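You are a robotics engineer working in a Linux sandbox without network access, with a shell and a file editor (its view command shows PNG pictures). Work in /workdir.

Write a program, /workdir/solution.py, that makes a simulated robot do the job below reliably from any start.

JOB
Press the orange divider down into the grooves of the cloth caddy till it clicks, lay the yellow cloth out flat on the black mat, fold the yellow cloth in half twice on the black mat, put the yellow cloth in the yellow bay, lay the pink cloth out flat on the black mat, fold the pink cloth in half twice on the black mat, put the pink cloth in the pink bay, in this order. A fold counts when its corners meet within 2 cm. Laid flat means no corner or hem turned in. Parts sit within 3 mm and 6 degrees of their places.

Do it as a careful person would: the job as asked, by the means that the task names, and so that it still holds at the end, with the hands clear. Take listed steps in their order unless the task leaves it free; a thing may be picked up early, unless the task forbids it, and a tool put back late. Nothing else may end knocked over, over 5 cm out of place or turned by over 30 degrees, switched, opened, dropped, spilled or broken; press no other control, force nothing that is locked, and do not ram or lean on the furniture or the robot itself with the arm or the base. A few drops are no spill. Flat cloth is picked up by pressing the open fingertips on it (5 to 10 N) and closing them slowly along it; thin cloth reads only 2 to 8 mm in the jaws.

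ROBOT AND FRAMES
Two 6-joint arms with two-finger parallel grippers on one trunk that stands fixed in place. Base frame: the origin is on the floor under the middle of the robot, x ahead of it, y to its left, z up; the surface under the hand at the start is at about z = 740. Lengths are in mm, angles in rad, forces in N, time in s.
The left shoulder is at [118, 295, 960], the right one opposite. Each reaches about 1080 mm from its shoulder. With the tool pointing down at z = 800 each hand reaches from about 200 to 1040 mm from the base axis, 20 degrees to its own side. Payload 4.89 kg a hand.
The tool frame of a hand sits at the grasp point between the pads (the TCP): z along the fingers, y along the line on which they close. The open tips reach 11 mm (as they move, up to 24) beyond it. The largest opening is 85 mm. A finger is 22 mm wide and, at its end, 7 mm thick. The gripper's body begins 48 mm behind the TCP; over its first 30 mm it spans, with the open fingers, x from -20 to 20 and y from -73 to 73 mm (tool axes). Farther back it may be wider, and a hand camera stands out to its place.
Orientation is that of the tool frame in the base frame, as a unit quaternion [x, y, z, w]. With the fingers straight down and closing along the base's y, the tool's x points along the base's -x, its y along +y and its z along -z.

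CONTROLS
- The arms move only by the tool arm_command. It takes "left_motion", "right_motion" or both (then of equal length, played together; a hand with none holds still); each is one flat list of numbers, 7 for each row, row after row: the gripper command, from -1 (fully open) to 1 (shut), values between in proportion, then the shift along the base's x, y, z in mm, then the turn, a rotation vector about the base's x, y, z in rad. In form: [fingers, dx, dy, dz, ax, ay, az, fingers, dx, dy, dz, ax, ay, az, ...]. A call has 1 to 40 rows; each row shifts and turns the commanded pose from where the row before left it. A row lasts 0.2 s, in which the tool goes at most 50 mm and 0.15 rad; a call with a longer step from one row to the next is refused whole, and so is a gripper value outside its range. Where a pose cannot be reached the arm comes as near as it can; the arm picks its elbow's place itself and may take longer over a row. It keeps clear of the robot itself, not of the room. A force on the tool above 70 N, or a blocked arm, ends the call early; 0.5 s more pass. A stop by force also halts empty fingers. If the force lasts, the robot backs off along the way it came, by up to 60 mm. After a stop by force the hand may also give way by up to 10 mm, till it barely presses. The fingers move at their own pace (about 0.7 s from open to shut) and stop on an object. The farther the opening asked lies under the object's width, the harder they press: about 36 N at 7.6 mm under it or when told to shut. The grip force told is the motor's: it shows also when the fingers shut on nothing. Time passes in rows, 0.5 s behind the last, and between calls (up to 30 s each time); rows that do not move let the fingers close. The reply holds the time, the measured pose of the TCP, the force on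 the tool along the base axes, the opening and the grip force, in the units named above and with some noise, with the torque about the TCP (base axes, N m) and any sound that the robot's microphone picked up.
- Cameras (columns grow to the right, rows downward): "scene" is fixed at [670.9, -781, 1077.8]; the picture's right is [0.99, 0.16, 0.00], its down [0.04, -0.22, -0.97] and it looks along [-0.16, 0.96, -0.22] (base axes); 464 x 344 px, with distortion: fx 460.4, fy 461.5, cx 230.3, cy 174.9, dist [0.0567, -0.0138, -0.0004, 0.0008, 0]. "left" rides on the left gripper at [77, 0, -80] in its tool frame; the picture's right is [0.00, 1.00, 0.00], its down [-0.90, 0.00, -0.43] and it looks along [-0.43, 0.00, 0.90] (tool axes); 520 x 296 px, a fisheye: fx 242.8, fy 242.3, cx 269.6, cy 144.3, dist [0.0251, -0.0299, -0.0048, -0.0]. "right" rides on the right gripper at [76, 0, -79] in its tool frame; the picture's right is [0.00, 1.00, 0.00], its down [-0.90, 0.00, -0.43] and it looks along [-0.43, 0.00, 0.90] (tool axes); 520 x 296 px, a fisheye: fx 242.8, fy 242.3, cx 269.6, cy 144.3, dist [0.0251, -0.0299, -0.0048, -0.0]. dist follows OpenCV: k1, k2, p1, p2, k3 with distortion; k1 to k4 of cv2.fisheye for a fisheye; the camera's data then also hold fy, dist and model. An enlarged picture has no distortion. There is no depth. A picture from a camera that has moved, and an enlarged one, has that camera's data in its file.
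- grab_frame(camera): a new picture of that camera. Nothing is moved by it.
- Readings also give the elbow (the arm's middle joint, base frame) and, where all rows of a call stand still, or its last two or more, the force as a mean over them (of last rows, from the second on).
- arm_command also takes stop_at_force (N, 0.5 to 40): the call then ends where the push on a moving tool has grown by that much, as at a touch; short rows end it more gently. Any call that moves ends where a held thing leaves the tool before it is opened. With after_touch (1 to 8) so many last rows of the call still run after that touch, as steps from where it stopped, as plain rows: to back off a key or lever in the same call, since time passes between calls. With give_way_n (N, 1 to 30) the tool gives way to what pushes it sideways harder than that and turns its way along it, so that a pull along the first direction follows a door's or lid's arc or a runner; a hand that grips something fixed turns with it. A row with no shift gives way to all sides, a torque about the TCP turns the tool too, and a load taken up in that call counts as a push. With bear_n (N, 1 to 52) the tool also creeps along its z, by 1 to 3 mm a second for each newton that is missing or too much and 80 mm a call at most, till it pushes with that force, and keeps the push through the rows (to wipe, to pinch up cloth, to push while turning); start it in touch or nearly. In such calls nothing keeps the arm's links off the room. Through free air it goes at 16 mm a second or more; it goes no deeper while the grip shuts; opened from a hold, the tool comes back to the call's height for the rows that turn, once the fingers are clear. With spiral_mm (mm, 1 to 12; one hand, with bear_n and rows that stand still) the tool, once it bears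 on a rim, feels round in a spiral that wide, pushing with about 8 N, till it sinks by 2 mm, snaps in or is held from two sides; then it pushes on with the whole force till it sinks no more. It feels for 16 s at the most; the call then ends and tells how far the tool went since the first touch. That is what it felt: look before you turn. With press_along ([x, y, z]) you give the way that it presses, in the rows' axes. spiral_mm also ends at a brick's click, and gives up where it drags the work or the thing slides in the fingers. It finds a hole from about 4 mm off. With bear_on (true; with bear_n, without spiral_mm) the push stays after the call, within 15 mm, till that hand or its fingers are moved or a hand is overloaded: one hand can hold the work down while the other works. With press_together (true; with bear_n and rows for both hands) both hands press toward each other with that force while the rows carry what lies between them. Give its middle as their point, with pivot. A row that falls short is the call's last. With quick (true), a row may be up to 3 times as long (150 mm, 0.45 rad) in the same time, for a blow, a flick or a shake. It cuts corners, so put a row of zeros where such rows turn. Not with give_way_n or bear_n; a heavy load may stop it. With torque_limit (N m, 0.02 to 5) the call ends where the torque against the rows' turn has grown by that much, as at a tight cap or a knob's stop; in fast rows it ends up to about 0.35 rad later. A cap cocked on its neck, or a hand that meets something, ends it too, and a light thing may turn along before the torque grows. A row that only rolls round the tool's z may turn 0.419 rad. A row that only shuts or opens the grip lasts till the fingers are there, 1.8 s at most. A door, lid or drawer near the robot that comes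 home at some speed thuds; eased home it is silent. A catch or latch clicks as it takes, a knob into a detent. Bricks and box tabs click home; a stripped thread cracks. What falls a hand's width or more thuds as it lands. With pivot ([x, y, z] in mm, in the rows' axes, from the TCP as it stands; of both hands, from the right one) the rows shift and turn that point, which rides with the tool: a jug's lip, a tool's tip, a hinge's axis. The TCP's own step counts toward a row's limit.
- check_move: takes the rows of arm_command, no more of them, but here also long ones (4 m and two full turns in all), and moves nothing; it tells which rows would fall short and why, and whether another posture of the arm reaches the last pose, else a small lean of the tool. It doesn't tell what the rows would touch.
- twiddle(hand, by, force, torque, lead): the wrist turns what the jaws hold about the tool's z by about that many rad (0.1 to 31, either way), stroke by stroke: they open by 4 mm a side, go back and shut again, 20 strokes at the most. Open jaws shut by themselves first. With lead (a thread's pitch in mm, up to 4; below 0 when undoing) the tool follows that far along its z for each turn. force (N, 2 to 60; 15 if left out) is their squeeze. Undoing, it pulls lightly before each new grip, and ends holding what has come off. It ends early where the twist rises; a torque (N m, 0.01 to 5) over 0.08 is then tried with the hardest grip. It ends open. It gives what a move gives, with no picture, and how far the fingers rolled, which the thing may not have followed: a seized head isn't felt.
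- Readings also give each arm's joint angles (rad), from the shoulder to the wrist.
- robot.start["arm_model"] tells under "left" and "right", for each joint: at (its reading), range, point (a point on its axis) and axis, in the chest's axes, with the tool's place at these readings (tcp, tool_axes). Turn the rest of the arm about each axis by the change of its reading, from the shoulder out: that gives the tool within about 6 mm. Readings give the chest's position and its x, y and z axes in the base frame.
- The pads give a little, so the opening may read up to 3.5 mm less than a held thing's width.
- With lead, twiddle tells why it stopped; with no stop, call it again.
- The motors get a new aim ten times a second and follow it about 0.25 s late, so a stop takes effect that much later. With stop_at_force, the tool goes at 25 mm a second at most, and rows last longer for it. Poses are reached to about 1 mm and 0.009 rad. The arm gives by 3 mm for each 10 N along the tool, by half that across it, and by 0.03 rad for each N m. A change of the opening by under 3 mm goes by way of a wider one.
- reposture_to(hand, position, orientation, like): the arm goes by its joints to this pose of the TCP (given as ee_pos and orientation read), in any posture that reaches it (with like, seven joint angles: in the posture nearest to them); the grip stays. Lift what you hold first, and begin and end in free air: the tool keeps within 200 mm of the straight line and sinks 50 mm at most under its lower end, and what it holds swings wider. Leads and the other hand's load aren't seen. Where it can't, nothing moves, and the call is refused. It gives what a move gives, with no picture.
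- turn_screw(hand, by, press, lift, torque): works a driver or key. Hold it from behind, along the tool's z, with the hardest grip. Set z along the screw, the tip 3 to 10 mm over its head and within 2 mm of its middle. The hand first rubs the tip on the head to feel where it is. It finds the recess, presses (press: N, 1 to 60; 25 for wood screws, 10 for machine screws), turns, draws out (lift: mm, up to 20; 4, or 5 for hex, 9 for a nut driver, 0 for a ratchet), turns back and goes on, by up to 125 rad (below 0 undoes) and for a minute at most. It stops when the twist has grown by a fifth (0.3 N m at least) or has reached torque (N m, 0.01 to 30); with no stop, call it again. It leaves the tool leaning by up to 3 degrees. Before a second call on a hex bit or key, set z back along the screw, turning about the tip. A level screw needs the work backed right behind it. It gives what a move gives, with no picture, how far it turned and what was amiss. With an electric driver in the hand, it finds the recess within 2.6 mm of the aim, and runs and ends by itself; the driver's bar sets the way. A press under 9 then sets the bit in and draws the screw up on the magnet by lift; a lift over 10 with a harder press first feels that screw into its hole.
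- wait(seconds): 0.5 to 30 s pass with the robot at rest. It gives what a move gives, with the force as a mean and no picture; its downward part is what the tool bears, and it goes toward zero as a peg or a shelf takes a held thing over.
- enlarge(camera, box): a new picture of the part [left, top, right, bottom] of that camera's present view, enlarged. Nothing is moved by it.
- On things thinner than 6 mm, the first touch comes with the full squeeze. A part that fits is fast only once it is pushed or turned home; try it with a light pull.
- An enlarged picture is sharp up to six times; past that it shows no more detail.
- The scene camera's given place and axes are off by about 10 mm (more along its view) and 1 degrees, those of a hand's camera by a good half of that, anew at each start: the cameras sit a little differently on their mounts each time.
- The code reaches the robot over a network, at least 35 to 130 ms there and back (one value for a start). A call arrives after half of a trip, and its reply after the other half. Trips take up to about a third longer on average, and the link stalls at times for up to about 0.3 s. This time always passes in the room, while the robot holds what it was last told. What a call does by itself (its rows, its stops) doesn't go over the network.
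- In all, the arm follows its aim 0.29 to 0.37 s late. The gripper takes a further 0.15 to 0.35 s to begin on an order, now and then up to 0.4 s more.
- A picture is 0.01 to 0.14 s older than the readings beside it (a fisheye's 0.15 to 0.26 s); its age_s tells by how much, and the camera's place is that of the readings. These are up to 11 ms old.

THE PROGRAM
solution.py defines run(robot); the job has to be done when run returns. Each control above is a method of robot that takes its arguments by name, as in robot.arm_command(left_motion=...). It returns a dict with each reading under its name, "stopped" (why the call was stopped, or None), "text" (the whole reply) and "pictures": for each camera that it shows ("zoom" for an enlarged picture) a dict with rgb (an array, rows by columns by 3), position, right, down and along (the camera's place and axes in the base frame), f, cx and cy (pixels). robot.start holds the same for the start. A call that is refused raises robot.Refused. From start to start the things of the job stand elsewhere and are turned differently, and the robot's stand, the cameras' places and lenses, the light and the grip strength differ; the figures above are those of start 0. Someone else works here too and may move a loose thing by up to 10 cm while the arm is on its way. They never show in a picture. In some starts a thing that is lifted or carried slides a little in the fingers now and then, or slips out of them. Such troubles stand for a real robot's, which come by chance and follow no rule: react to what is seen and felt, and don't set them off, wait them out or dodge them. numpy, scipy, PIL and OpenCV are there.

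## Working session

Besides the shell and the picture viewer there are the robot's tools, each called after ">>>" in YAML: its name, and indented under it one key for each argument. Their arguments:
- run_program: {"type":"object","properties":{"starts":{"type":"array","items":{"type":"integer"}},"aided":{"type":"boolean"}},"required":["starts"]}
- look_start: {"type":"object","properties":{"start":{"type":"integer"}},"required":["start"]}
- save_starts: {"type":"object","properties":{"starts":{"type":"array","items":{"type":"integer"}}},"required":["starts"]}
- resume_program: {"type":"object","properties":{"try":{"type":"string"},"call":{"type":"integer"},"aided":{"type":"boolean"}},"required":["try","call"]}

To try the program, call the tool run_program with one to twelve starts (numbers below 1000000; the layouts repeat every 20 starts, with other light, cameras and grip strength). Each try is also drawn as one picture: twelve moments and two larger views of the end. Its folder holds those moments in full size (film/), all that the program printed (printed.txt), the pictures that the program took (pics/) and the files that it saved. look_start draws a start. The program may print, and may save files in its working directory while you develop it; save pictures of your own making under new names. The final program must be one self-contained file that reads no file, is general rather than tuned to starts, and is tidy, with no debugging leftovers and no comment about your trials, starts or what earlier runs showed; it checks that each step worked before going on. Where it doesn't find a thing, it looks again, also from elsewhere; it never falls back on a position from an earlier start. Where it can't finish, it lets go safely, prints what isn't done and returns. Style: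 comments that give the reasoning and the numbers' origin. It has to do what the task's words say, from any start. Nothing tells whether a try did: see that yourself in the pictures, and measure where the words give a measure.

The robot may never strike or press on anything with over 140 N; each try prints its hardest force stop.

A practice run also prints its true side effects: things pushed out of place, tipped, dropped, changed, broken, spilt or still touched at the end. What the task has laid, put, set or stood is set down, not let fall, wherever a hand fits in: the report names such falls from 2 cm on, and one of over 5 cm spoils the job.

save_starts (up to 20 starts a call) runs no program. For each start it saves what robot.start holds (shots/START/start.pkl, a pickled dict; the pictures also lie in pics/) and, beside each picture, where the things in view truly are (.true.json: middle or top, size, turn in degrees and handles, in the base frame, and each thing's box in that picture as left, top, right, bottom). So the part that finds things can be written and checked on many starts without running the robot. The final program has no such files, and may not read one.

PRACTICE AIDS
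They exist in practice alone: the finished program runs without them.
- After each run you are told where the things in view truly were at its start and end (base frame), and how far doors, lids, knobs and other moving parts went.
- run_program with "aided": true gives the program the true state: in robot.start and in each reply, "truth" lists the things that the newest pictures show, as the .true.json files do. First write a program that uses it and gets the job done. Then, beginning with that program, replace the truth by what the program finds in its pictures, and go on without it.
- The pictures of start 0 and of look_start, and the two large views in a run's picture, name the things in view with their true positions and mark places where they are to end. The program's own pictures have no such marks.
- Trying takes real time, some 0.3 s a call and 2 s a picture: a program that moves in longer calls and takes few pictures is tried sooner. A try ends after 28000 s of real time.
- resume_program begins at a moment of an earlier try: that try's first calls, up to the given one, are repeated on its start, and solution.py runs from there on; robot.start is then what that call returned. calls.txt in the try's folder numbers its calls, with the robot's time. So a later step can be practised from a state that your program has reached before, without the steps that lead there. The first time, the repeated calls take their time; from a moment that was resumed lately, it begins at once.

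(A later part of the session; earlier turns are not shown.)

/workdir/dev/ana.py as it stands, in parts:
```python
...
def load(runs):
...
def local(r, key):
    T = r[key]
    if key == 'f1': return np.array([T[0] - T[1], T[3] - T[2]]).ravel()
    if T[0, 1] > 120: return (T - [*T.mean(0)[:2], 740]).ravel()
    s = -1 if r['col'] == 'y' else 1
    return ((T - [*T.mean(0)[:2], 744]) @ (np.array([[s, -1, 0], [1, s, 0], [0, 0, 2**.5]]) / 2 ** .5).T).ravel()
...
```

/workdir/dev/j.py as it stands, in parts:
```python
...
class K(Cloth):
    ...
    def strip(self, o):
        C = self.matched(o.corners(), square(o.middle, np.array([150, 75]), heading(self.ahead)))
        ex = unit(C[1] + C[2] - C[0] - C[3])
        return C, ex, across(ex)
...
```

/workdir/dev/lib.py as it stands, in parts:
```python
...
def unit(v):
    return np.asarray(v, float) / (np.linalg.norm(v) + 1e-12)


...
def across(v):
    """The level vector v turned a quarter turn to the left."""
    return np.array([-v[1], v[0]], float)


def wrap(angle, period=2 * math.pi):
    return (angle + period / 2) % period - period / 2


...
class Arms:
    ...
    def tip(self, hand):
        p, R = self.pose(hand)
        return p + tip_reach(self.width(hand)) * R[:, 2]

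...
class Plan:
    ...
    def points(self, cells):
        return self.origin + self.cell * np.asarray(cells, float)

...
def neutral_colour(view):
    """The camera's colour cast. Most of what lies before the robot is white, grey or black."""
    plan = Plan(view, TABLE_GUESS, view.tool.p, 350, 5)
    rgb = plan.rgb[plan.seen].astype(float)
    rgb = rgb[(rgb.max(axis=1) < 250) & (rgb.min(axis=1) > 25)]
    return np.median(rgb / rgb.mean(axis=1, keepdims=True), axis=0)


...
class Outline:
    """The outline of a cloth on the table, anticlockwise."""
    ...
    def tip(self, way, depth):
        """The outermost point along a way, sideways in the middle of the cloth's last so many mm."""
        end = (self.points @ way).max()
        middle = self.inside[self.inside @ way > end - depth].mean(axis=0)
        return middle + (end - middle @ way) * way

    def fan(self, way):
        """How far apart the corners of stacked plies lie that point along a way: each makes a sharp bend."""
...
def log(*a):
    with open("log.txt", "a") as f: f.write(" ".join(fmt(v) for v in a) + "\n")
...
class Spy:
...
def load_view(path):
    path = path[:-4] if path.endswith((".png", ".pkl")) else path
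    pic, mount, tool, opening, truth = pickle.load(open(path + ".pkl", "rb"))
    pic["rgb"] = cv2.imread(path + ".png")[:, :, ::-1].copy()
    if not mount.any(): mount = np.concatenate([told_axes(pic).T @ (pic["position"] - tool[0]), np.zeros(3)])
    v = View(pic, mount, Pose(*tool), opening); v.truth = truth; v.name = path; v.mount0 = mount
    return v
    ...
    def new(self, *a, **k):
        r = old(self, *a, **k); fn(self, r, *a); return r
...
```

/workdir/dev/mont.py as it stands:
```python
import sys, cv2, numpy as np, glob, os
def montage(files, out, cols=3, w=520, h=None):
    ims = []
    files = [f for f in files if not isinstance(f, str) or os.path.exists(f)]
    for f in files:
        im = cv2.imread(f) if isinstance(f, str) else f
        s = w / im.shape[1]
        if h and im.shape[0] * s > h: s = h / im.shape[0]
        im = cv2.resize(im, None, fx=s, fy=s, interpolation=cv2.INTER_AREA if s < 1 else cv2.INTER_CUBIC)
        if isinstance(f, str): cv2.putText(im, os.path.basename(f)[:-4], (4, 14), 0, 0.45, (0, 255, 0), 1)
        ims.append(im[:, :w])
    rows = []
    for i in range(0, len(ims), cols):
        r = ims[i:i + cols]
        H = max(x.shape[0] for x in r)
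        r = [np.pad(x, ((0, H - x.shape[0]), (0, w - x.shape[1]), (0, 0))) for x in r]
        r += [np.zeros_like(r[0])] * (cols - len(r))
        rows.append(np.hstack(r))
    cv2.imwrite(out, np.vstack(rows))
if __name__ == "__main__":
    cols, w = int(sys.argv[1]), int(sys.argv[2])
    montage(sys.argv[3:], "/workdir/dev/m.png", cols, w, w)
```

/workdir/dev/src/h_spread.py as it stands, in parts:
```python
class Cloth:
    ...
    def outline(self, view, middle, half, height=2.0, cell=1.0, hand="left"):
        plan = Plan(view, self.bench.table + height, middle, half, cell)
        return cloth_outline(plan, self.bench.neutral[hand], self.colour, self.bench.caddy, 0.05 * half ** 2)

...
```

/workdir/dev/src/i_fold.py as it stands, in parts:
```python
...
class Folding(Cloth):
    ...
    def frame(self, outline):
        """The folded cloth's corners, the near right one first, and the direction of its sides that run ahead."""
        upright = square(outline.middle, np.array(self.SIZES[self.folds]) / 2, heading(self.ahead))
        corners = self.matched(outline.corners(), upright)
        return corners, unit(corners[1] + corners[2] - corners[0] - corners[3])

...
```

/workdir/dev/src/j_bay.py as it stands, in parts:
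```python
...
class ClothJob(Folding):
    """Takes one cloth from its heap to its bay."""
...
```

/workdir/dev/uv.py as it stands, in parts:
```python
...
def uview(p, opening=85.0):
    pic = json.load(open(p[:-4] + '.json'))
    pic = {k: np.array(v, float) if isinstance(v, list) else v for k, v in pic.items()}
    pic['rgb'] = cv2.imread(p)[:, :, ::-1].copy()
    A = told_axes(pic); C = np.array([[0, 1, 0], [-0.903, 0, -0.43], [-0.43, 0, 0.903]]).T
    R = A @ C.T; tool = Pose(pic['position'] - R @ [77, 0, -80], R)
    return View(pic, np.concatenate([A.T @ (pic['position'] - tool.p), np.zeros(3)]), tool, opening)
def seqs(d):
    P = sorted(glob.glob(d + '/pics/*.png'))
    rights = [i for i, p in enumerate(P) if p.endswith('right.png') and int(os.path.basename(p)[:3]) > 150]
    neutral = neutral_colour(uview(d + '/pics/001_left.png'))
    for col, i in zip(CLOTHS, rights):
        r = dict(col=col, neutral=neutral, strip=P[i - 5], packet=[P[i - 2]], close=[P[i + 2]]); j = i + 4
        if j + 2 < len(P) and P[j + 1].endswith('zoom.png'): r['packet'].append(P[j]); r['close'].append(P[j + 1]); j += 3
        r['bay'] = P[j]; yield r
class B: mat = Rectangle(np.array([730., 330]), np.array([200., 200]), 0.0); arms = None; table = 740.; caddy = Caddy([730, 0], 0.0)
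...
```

View /workdir/dev/m.png

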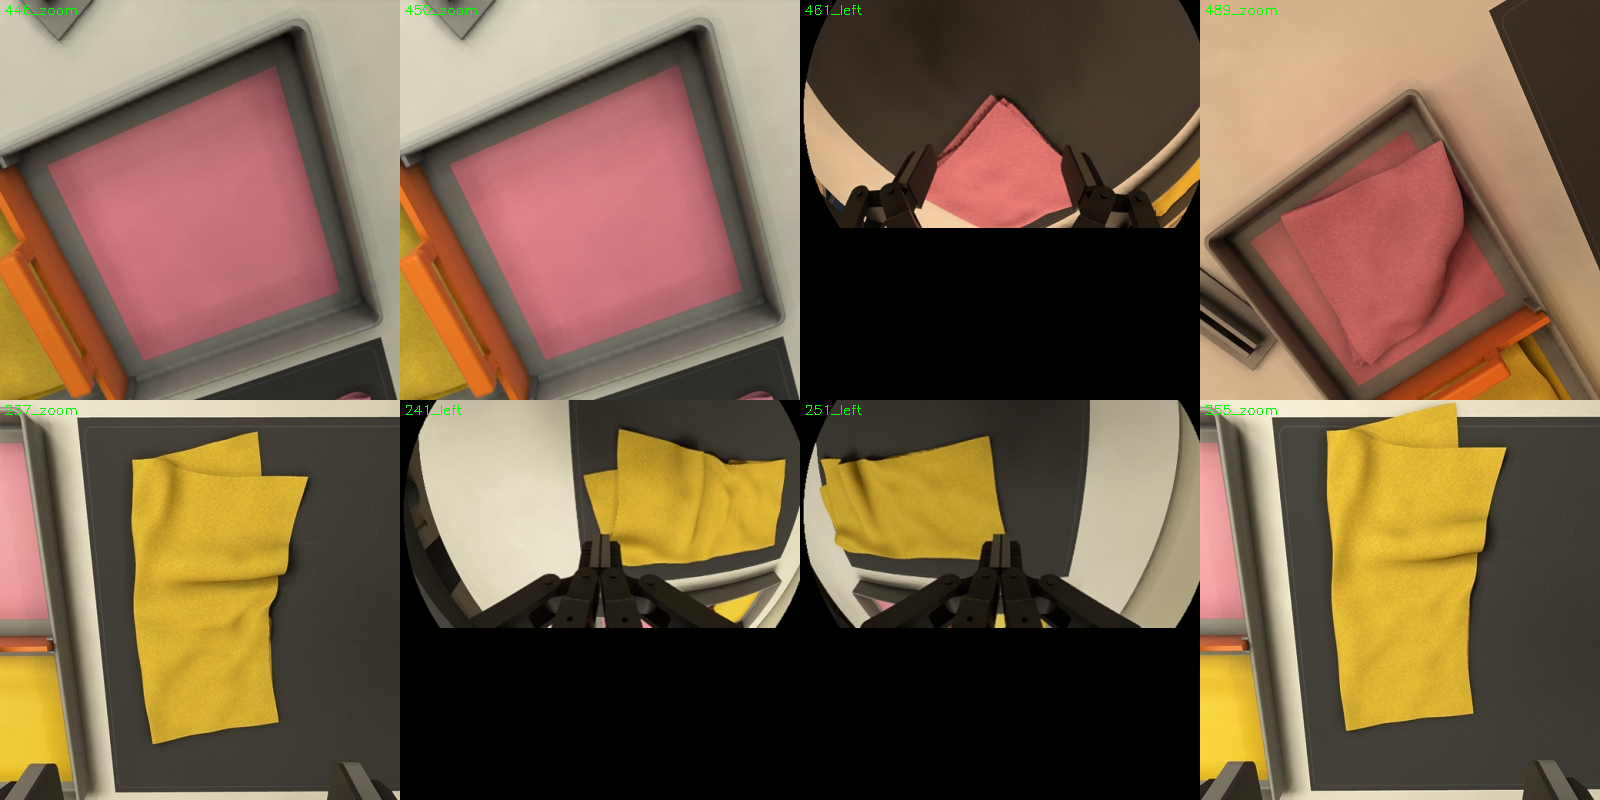

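```bash
cd /workdir/dev && R=../runs/060_start629; ls $R/film ../runs/060_start625/film | tr '\n' ' '; python mont.py 3 520 $R/pics/198_zoom.png $R/pics/201_zoom.png $R/pics/211_left.png $(ls $R/film/* | tail -3 | head -2) $(ls ../runs/060_start625/film/* | tail -1); python uv.py 060 2>&1 | head -30
```

```text
../runs/060_start625/film: 00_0s.png 01_22s.png 02_59s.png 03_82s.png 04_123s.png 05_159s.png 06_223s.png 07_278s.png 08_388s.png 09_481s.png 10_629s.png 11_700s.png  ../runs/060_start629/film: 00_0s.png 01_18s.png 02_42s.png 03_60s.png 04_77s.png 05_101s.png 06_124s.png 07_158s.png 08_187s.png 09_220s.png 10_276s.png 11_315s.png 620 y strip 7 | sides [154, 153, 153, 155] fan 12 outside 0 0
620 p strip 10 | sides [162, 152, 158, 156] fan 22 | sides [155, 153, 152, 154] fan 14 outside 0 0
621 y strip 11 | sides [160, 155, 159, 160] fan 20 outside 0 0
621 p strip 12 | sides [162, 155, 157, 159] fan 15 outside 0 0
622 y strip 9 | sides [161, 155, 156, 158] fan 20 | sides [161, 154, 152, 156] fan 20 outside 0 0
622 p strip 8 | sides [161, 155, 155, 157] fan 14 outside 0 0
623 y strip 2 | sides [158, 151, 151, 153] fan 9 outside 0 0
623 p strip 3 | sides [158, 151, 152, 153] fan 13 outside 0 0
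624 y strip 12 | sides [168, 155, 158, 158] fan 13 outside 0 0
624 p strip 13 | sides [162, 157, 159, 163] fan 15 outside 0 0
625 y strip 4 | sides [156, 151, 155, 155] fan 20 | sides [151, 150, 151, 154] fan 8 outside 0 0
625 p strip 4 | sides [158, 153, 152, 154] fan 18 outside 1614 1614
626 y strip 13 | sides [166, 156, 160, 160] fan 16 outside 0 0
626 p strip 12 | sides [164, 158, 158, 160] fan 20 | sides [160, 157, 153, 160] fan 7 outside 0 0
627 y strip 3 | sides [158, 147, 150, 152] fan 10 outside 0 0
627 p strip 4 | sides [153, 149, 152, 153] fan 14 outside 0 0
628 y strip 3 | sides [155, 146, 147, 152] fan 9 outside 0 0
628 p strip 4 | sides [150, 147, 149, 149] fan 0 outside 0 0
630 y strip 4 | sides [154, 148, 148, 151] fan 15 outside 0 0
630 p strip 2 | sides [156, 148, 153, 150] fan 22 | sides [149, 147, 147, 150] fan 5 outside 0 0
631 y strip 2 | sides [156, 150, 155, 153] fan 21 | sides [148, 149, 149, 153] fan 8 outside 0 0
631 p strip 2 | sides [158, 149, 153, 153] fan 21 | sides [149, 151, 148, 152] fan 9 outside 0 0
```

View /workdir/dev/m.png

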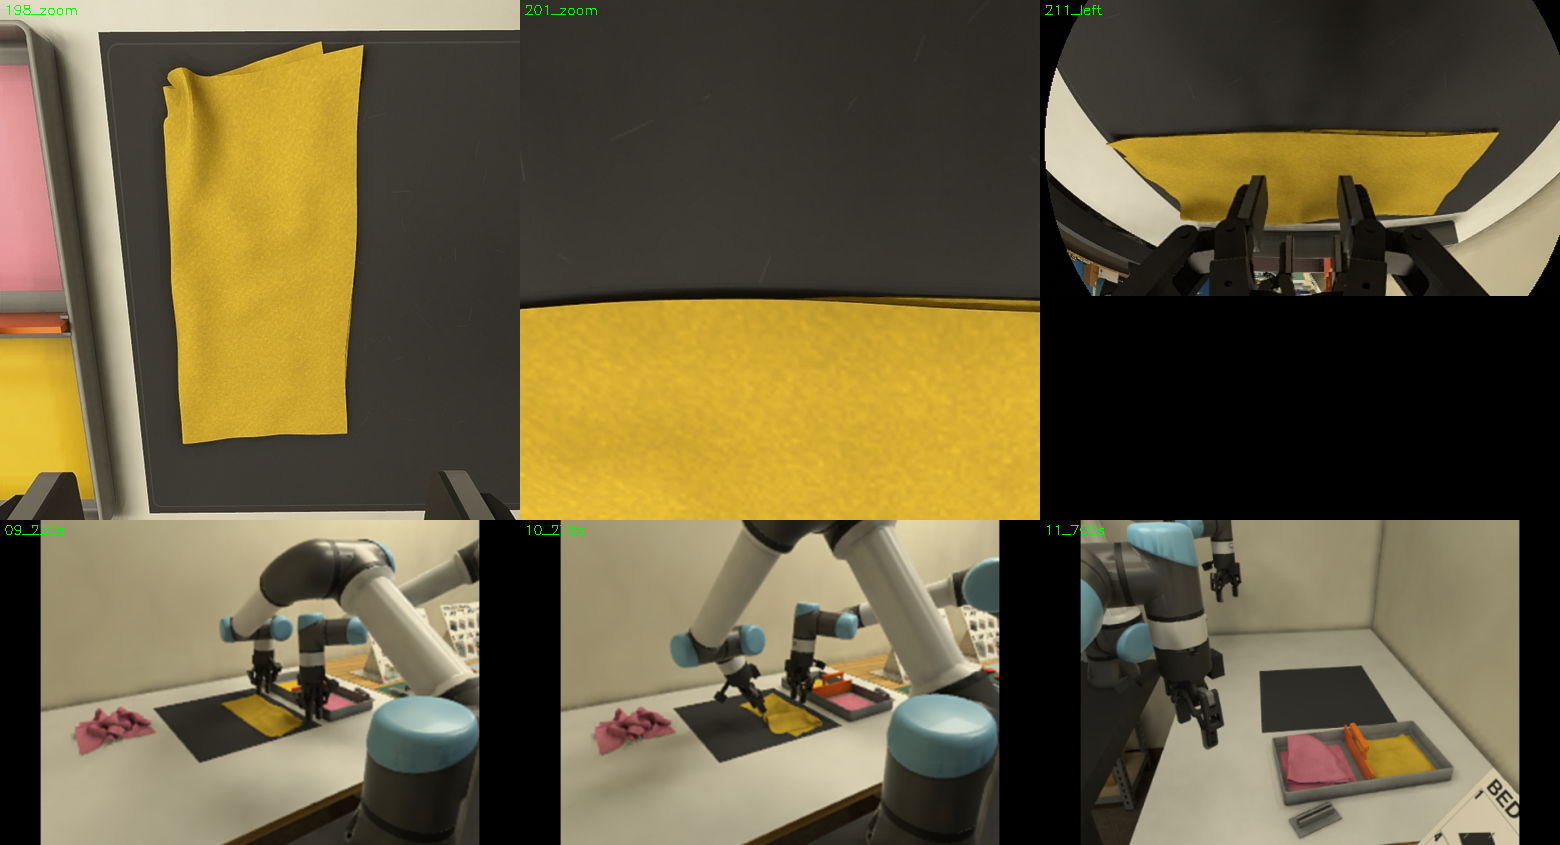

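```bash
cd /workdir/dev && python - <<'E'
from ana import *
rows = load(['047','048','049','055'])
D=[]
for r in rows:
    if 'f1' in r and r['pinch']:
        l,rt = map(float, r['pinch'][0].split('/')); o = local(r,'f1')
        D.append((r['col']=='y', l, rt, *o[[0,1,3,4]]))
D=np.array(D); print(len(D))
for name,w,o in (('near/right',2,4),('far/left',1,6)):
    for y in (1,0):
        d=D[D[:,0]==y]; print(name,'y' if y else 'p', ' '.join(f'{a:.1f}:{b:.0f}' for a,b in sorted(zip(d[:,w],d[:,o]))))
E
for r in 043 044 045 046; do d=$(ls -d ../runs/${r}_* | head -1); echo $r $(ls -d ../runs/${r}_* | wc -l) $(grep -h -o "real [0-9]*" ../runs/${r}_*/log.txt 2>/dev/null | sort -k2 -n | tail -1) $(stat -c %y $d/film.png | cut -c12-19); done; for d in ../runs/055_*; do grep -o "\[[0-9]*s real [0-9]*" $d/log.txt | tail -1; done | tr '\n' ' '
```

```text
92
near/right y 1.8:8 2.0:8 2.0:9 2.1:31 2.3:7 2.3:8 2.4:5 2.4:8 2.4:8 2.4:8 2.4:9 2.5:6 2.5:7 2.5:8 2.6:9 2.6:9 2.7:6 2.7:7 2.7:7 2.7:8 2.7:8 2.8:6 2.8:6 2.8:7 2.8:7 2.8:8 2.8:8 2.8:8 2.9:7 2.9:9 3.0:6 3.0:7 3.0:8 3.0:8 3.0:8 3.1:4 3.1:6 3.1:8 3.2:8 3.3:6 3.3:7 3.3:7 3.5:9 3.7:8 4.1:6 4.3:7 4.6:7
near/right p 1.8:8 2.0:7 2.2:7 2.3:6 2.3:7 2.4:5 2.5:7 2.5:7 2.5:9 2.5:10 2.6:7 2.6:7 2.6:7 2.6:7 2.6:7 2.6:8 2.6:9 2.7:6 2.7:6 2.7:7 2.7:7 2.7:7 2.7:7 2.7:9 2.8:3 2.8:6 2.8:6 2.8:6 2.8:6 2.8:6 2.8:7 2.8:7 2.8:7 2.8:7 2.9:6 2.9:6 2.9:6 2.9:7 2.9:7 2.9:7 3.1:8 3.4:7 3.6:6 3.8:7 3.9:7
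far/left y 2.2:1 2.2:3 2.3:0 2.3:1 2.3:4 2.4:0 2.4:1 2.4:2 2.5:1 2.5:1 2.5:3 2.5:4 2.6:1 2.6:2 2.7:-1 2.7:1 2.7:1 2.7:1 2.7:2 2.7:2 2.7:4 2.8:0 2.8:0 2.8:1 2.8:2 2.8:3 2.8:4 2.9:0 2.9:1 2.9:1 2.9:3 2.9:3 2.9:4 3.0:1 3.0:2 3.1:3 3.2:1 3.3:1 3.4:3 3.5:1 3.6:1 3.7:2 3.8:3 4.4:1 4.5:1 4.7:-1 4.8:2
far/left p 2.3:1 2.3:1 2.3:2 2.4:2 2.4:2 2.4:3 2.4:3 2.5:2 2.5:2 2.5:3 2.6:1 2.7:0 2.7:1 2.7:1 2.8:-1 2.8:1 2.8:1 2.8:1 2.8:1 2.8:1 2.8:1 2.8:1 2.8:2 2.8:2 2.8:2 2.9:0 2.9:0 2.9:1 2.9:2 2.9:3 3.0:0 3.0:0 3.0:2 3.1:3 3.2:2 3.3:2 3.5:0 3.5:5 3.6:-4 3.7:2 3.8:1 3.8:3 4.8:0 4.9:2 5.1:3
043 12 real 1954 00:00:00
044 8 real 2098 00:00:00
045 6 real 880 00:00:00
046 12 00:00:00
[625s real 1370 [690s real 1531 [634s real 1411 [644s real 1448 [802s real 1806 [612s real 1384 [667s real 1486 [629s real 1370 [678s real 1421 [668s real 1471 [637s real 1415 [727s real 1538 
```

```bash
cd /workdir/dev && python - <<'E'
from ana import *
import glob
from PIL import Image
for run in ['047','048','049','055']:
  for r in load([run]):
    if 'f1' in r and local(r,'f1')[1]>20:
        print(run, r['start'], r['V'], r['pinch'], r['notes'], local(r,'f1'))
        L=open(f'/workdir/runs/{run}_start{r["start"]}/log.txt').read().split('\n')
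        i=[k for k,l in enumerate(L) if l.startswith('RESULT f1')][0]
        print('\n'.join(l[:210] for l in L[i-20:i+1] if 'n=' in l or 'RES' in l))
        v=[l.split()[1] for l in L[:i] if l.strip().startswith('view')][-1]
        a=Image.open(f'/workdir/runs/{run}_start{r["start"]}/{v}.png')
W=Image.new('RGB',(1500,600))
W.paste(a.crop((130,20,380,220)).resize((750,600),Image.LANCZOS),(0,0))
W.paste(Image.open('/workdir/runs/060_start629/pics/198_zoom.png').crop((130,20,380,220)).resize((750,600),Image.LANCZOS),(750,0))
W.save('m.png')
E
```

```text
049 521 {'Q': '22', 'K': '0.85', 'T': '12', 'H': '-1.5', 'c': 'y'} ['2.3/2.1', '2.7/2.4', '2.9/2.5', '2.4/4.0', '2.5/4.2', '1.6/3.2'] ['TROUBLE the hems of the yellow cloth do not come up together', 'TROUBLE the yellow cloth will not lie flat'] [ 4. 31.  4.  7.  4.  1.]
    #142 [204s real 302] L n=3 p=[834.6, 294.3, 823.4] F=[-1.3, -0.7, 0.0] w=2.3 g=16.3 R n=3 p=[559.6, 291.0, 821.8] F=[0.3, 0.3, 0.1] w=2.1 g=37.9  
    #144 [207s real 312] L n=9 p=[832.8, 404.6, 923.4] F=[-2.5, -0.1, -0.1] w=2.3 g=16.1 R n=9 p=[553.9, 394.2, 927.0] F=[3.8, 0.1, 0.4] w=2.1 g=37.8  
    #146 [212s real 325] L n=15 p=[837.1, 184.3, 772.8] F=[-4.0, 0.7, 0.5] w=2.3 g=16.2 R n=15 p=[562.0, 182.1, 775.3] F=[2.2, 0.5, 0.4] w=2.1 g=37.8  
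    #147 [214s real 328] L n=1 p=[838.2, 185.1, 773.0] F=[-0.66, 0.01, 0.0] w=30.2 g=0.1 R n=1 p=[561.3, 183.3, 775.2] F=[0.8, 0.17, 0.11] w=30.1 g=0.1  
    #148 [216s real 332] L n=6 p=[838.7, 144.8, 768.2] F=[0.1, -0.3, 0.1] w=30.2 g=0.0 R n=6 p=[562.2, 142.1, 770.4] F=[-0.6, -0.1, -1.3] w=30.1 g=0.0  
    #149 [216s real 334] L n=1 p=[838.6, 144.6, 768.4] F=[0.23, -0.15, 0.12] w=30.2 g=0.0 R n=1 p=[562.3, 142.1, 770.3] F=[0.05, -0.03, 0.13] w=30.1 g=0.2  
    #150 [218s real 336] L n=3 p=[838.5, 145.8, 798.8] F=[0.8, -1.2, -0.6] w=30.2 g=0.0 R n=3 p=[567.4, 141.8, 800.0] F=[-0.2, -0.2, -0.1] w=30.1 g=0.0  
    #151 [219s real 337] L n=3 p=[838.5, 145.5, 868.4] F=[-0.1, 0.4, -0.2] w=30.2 g=0.0 R n=3 p=[566.4, 142.4, 870.4] F=[-0.2, -0.8, -0.2] w=30.1 g=0.0  
    #152 [222s real 339] R n=12 p=[428.5, -199.7, 1000.5] F=[0.8, -1.6, 0.0] w=30.1 g=0.1  
    #153 [224s real 341] L n=6 p=[709.5, 246.2, 1061.9] F=[0.2, 0.5, 0.7] w=84.8 g=0.0  
    #156 [226s real 344] L n=2 p=[700.9, 240.9, 1118.2] F=[0.0, -0.6, 0.1] w=84.8 g=0.0  
RESULT f1 11 [4, 31][7, 4]
```

View /workdir/dev/m.png

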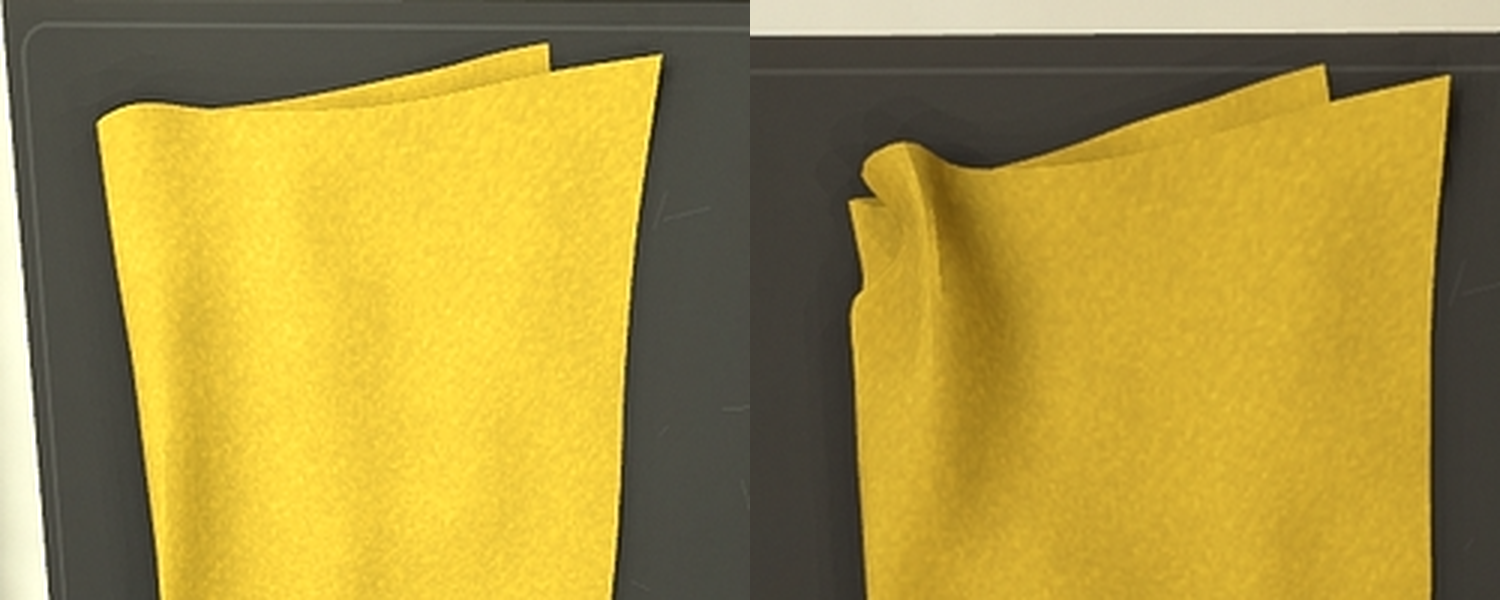

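```bash
cd /workdir/dev && cat > t60.py <<'E'
from uv import *
def gapes(c, strip):
    corners, along = c.frame(strip); r = []
    for end in (-1, 1):
        out = unit(across(along) + end * along)
        near = c.outline(strip.plan.view, strip.tip(out, 5) - 42 * out, 55, 2, 0.25)
        r.append(round(near.fan(out)))
    return r
res = []
for run in ('050', '056', '060'):
  for d in sorted(glob.glob(f'/workdir/runs/{run}_*')):
    rs = list(seqs(d))
    if d.endswith('629'): rs = [dict(col='yellow', strip=d + f'/pics/{n}_zoom.png', neutral=neutral_colour(uview(d + '/pics/001_left.png'))) for n in (198, 237, 255)]
    for r in rs:
        b = B(); b.neutral = {'left': r['neutral']}; c = ClothJob(b, r['col']); c.folds = 1
        s = c.outline(uview(r['strip']), [700, 245], 210)
        res.append((d[-3:] + r['col'][0], gapes(c, s), None))
for run in ('047', '048', '049', '055'):
  for d in sorted(glob.glob(f'/workdir/runs/{run}_*')):
    L = open(d + '/log.txt').read().split('\n'); neutral = neutral_colour(load_view(d + '/v/001_l'))
    for i, l in enumerate(L):
        if l.startswith('VARIANT'): col = 'yellow' if l.endswith('y') else 'pink'
        if l.strip().startswith('view'): v = l.split()[1]
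        if l.startswith('RESULT f1'):
            b = B(); b.neutral = {'left': neutral}; c = ClothJob(b, col); c.folds = 1
            s = c.outline(load_view(d + '/' + v), [700, 245], 210)
            res.append((d[-3:] + col[0], gapes(c, s), l[10:]))
print(len(res), np.bincount([max(g) // 5 for _, g, _ in res]))
print([r for r in res if max(r[1]) > 12])
print(sorted(float(r[2].split()[0]) for r in res if r[2])[-8:])
E
time python t60.py; sed -n 60,103p src/h_spread.py
```

```text
165 [129  29   1   0   1   1   0   1   0   1   2]
[('619y', [0, 23], None), ('629y', [29, 0], None), ('629y', [53, 0], None), ('629y', [54, 4], None), ('510y', [0, 48], '7 [-5, 5][-4, 4]'), ('521y', [36, 5], '11 [4, 31][7, 4]')]
[8.0, 8.0, 8.0, 9.0, 9.0, 9.0, 9.0, 11.0]
        arms.play(arms.rows_through({"left": [there]}, 110), bear_n=6)
        arms.go({"left": raised(arms.aim["left"], 90)})

    @staticmethod
    def matched(corners, goals):
        """The corners in the order that turns the cloth least; one that lies on a goal already keeps it."""
        def cost(order):
            ways = np.linalg.norm(order - goals, axis=1)
            return np.sum(ways ** 2) - 200.0 ** 2 * np.sum(ways < 12)

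        return min((np.roll(corners, n, axis=0) for n in range(4)), key=cost)

    @staticmethod
    def lies_flat(outline, corners):
        """A turned corner is blunt and shortens two sides; a turned hem or a pleat takes away from the area."""
        sides = np.linalg.norm(corners - np.roll(corners, 1, axis=0), axis=1)
        return (sides.min() > CLOTH_SIDE - 11 and outline.area > 0.955 * CLOTH_SIDE ** 2
                and all(abs(outline.wedge(corner, 26)[1] - math.pi / 2) < 0.45 for corner in corners))

    def spread(self, outline):
        """Slides corner after corner to a square on the mat until the cloth lies flat there; returns its corners."""
        goals = square(self.place, CLOTH_SIDE / 2 - 1, heading(self.ahead))
        # Cloth can be pulled but not pushed, so the two corners that lead the way go first, the nearer one before.
        turns = list(np.argsort(goals @ (outline.middle - self.place)))
        turns[:2] = sorted(turns[:2], key=lambda n: goals[n] @ self.ahead)
        for count in range(20):
            corners = self.matched(outline.corners(), goals)
            misses = np.linalg.norm(corners - goals, axis=1)
            if misses.max() < 12 and self.lies_flat(outline, corners):
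                return corners
            # Sliding opens pleats within one round of the corners, but it never opens a fold.
            if count >= 8 and outline.area < 0.7 * CLOTH_SIDE ** 2:
                break
            astray = [n for n in turns if misses[n] > 6] or turns
            # A corner that does not show clearly waits out the first round: the others may draw it out.
            clear = [n for n in astray if outline.squareness(corners[n]) > 0.25]
            n = clear[0] if clear and count in (1, 2) else astray[0]
            inward = unit(outline.wedge(corners[n])[0] + unit(outline.middle - corners[n]))
            self.slide(corners[n], inward, goals[n], unit(self.place - goals[n]))
            turns.append(turns.pop(turns.index(n)))
            # Dragged by a corner, the cloth trails half its diagonal behind it.
            trailing = goals[n] + 0.7 * CLOTH_SIDE * unit(outline.middle - goals[n])
            outline = self.see(trailing, 240.0 if np.linalg.norm(trailing - self.place) > 15 else 200.0)
        raise Impasse(f"the {self.colour} cloth will not lie flat")
real	0m36.408s
user	0m33.356s
sys	0m4.593s
```

```bash
cd /workdir/dev && cat > t61.py <<'E'
import uv
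from uv import *
def fan(self, way):
    step = round(2.5 / self.plan.cell)
    legs = np.roll(self.points, -step, axis=0) - self.points
    headings = np.arctan2(legs[:, 1], legs[:, 0])
    bends = wrap(headings - np.roll(headings, step))
    sharp = (bends > 0.45) & (bends == ndimage.maximum_filter1d(bends, 2 * step, mode="wrap"))
    dist = np.linalg.norm(self.points - self.tip(way, 25), axis=1)
    k = sharp & (dist < 50); corners = self.points[k]
    f = np.linalg.norm(corners - corners[:, None], axis=2).max(initial=0.0)
    if f > 19: print('   FAN', round(f), [(round(a), round(b, 2)) for a, b in zip(dist[k].tolist(), bends[k].tolist())])
    return f
Outline.fan = fan
exec(open('t60.py').read())
for run in ('050', '056', '060'):
  for d in sorted(glob.glob(f'/workdir/runs/{run}_*')):
    for r in seqs(d):
        b = B(); b.neutral = {'left': r['neutral']}; c = ClothJob(b, r['col']); c.folds = 2
        for pk, cl in zip(r['packet'], r['close']):
            o = c.outline(uview(pk), [640, 265], 160, 4); along = c.frame(o)[1]; out = unit(along + across(along))
            if c.outline(uview(cl), o.tip(out, 5) - 42 * out, 55, 1, 0.25).fan(out) > 19: print(d[-3:], r['col'][0], end='')
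E
python t61.py | cut -c1-150
```

```text
   FAN 23 [(2, 0.91), (6, 0.66), (18, 0.54), (18, 0.54), (24, 0.49)]
   FAN 29 [(1, 1.19), (28, 0.99)]
   FAN 53 [(13, 1.3), (41, 1.37)]
   FAN 54 [(12, 1.3), (43, 1.11)]
   FAN 48 [(44, 0.54), (44, 0.54), (44, 0.54), (44, 0.54), (3, 0.63), (5, 0.79), (5, 0.79), (5, 0.79), (9, 0.54), (9, 0.54)]
   FAN 36 [(2, 1.45), (3, 0.58), (30, 0.99), (34, 0.66), (34, 0.66)]
165 [129  29   1   0   1   1   0   1   0   1   2]
[('619y', [0, 23], None), ('629y', [29, 0], None), ('629y', [53, 0], None), ('629y', [54, 4], None), ('510y', [0, 48], '7 [-5, 5][-4, 4]'), ('521y', [
[8.0, 8.0, 8.0, 9.0, 9.0, 9.0, 9.0, 11.0]
   FAN 21 [(13, 0.59), (2, 1.47), (8, 1.57), (8, 1.57), (9, 1.57)]
552 y   FAN 23 [(16, 0.76), (3, 1.47), (7, 1.57)]
554 y   FAN 68 [(36, 1.28), (4, 1.47), (34, 1.45)]
556 p   FAN 34 [(38, 1.21), (5, 1.09)]
556 p   FAN 20 [(14, 0.76), (3, 1.47), (7, 1.47)]
557 y   FAN 22 [(15, 0.54), (15, 0.54), (15, 0.54), (15, 0.54), (5, 1.47), (7, 1.47)]
559 y   FAN 21 [(13, 0.73), (13, 0.73), (6, 1.28), (3, 0.51), (3, 0.51), (3, 0.51), (8, 1.47)]
559 p   FAN 23 [(17, 0.46), (17, 0.46), (17, 0.46), (16, 0.46), (5, 1.47), (6, 1.47)]
562 y   FAN 22 [(14, 0.54), (14, 0.54), (13, 0.54), (13, 0.54), (1, 1.37), (10, 1.57), (10, 1.57), (10, 1.57)]
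563 y   FAN 44 [(13, 0.56), (3, 1.47), (5, 1.57), (5, 1.57), (6, 1.57), (35, 0.56), (35, 0.56), (41, 0.76), (41, 0.76)]
563 y   FAN 21 [(14, 0.61), (14, 0.61), (14, 0.61), (8, 0.93), (4, 0.86), (7, 1.47), (7, 1.47)]
609 p   FAN 21 [(13, 1.01), (2, 1.47), (8, 1.47)]
612 y   FAN 51 [(11, 1.11), (1, 1.47), (8, 1.38), (17, 0.56), (47, 0.76), (48, 0.76)]
612 y   FAN 23 [(15, 0.84), (15, 0.84), (5, 1.47), (8, 1.38)]
613 y   FAN 35 [(10, 1.2), (1, 0.98), (5, 0.81), (29, 2.54)]
613 y   FAN 19 [(13, 1.03), (3, 1.47), (7, 1.47)]
613 p   FAN 29 [(22, 1.03), (7, 1.47), (8, 1.47)]
615 y   FAN 22 [(15, 1.4), (2, 1.38), (7, 1.76)]
615 y   FAN 23 [(15, 1.11), (4, 1.47), (8, 1.47), (8, 1.47)]
618 p   FAN 22 [(15, 1.13), (5, 1.47), (7, 1.47)]
619 y   FAN 20 [(12, 0.46), (12, 0.46), (12, 0.46), (11, 0.46), (11, 0.46), (5, 1.47), (2, 0.91), (3, 0.91), (8, 1.47)]
619 p   FAN 22 [(15, 1.11), (4, 1.37), (8, 1.47)]
620 p   FAN 20 [(14, 0.73), (13, 0.73), (4, 1.27), (6, 1.57), (6, 1.57), (7, 1.57)]
621 y   FAN 20 [(15, 0.46), (15, 0.46), (15, 0.46), (14, 0.46), (14, 0.46), (5, 1.37), (5, 1.67)]
622 y   FAN 20 [(14, 0.58), (14, 0.58), (14, 0.58), (6, 1.57), (6, 1.47)]
622 y   FAN 20 [(11, 0.91), (4, 1.37), (8, 1.57), (9, 1.57), (9, 1.57)]
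625 y   FAN 20 [(14, 1.06), (4, 1.37), (4, 1.37), (6, 1.47), (7, 1.47)]
626 p   FAN 22 [(16, 0.64), (15, 0.64), (15, 0.64), (9, 1.37), (9, 1.37), (4, 0.91), (7, 1.47)]
630 p   FAN 21 [(15, 0.74), (15, 0.74), (5, 1.47), (6, 1.57), (7, 1.57)]
631 y   FAN 21 [(14, 0.76), (6, 1.37), (3, 0.73), (3, 0.73), (7, 1.47)]
631 p
```

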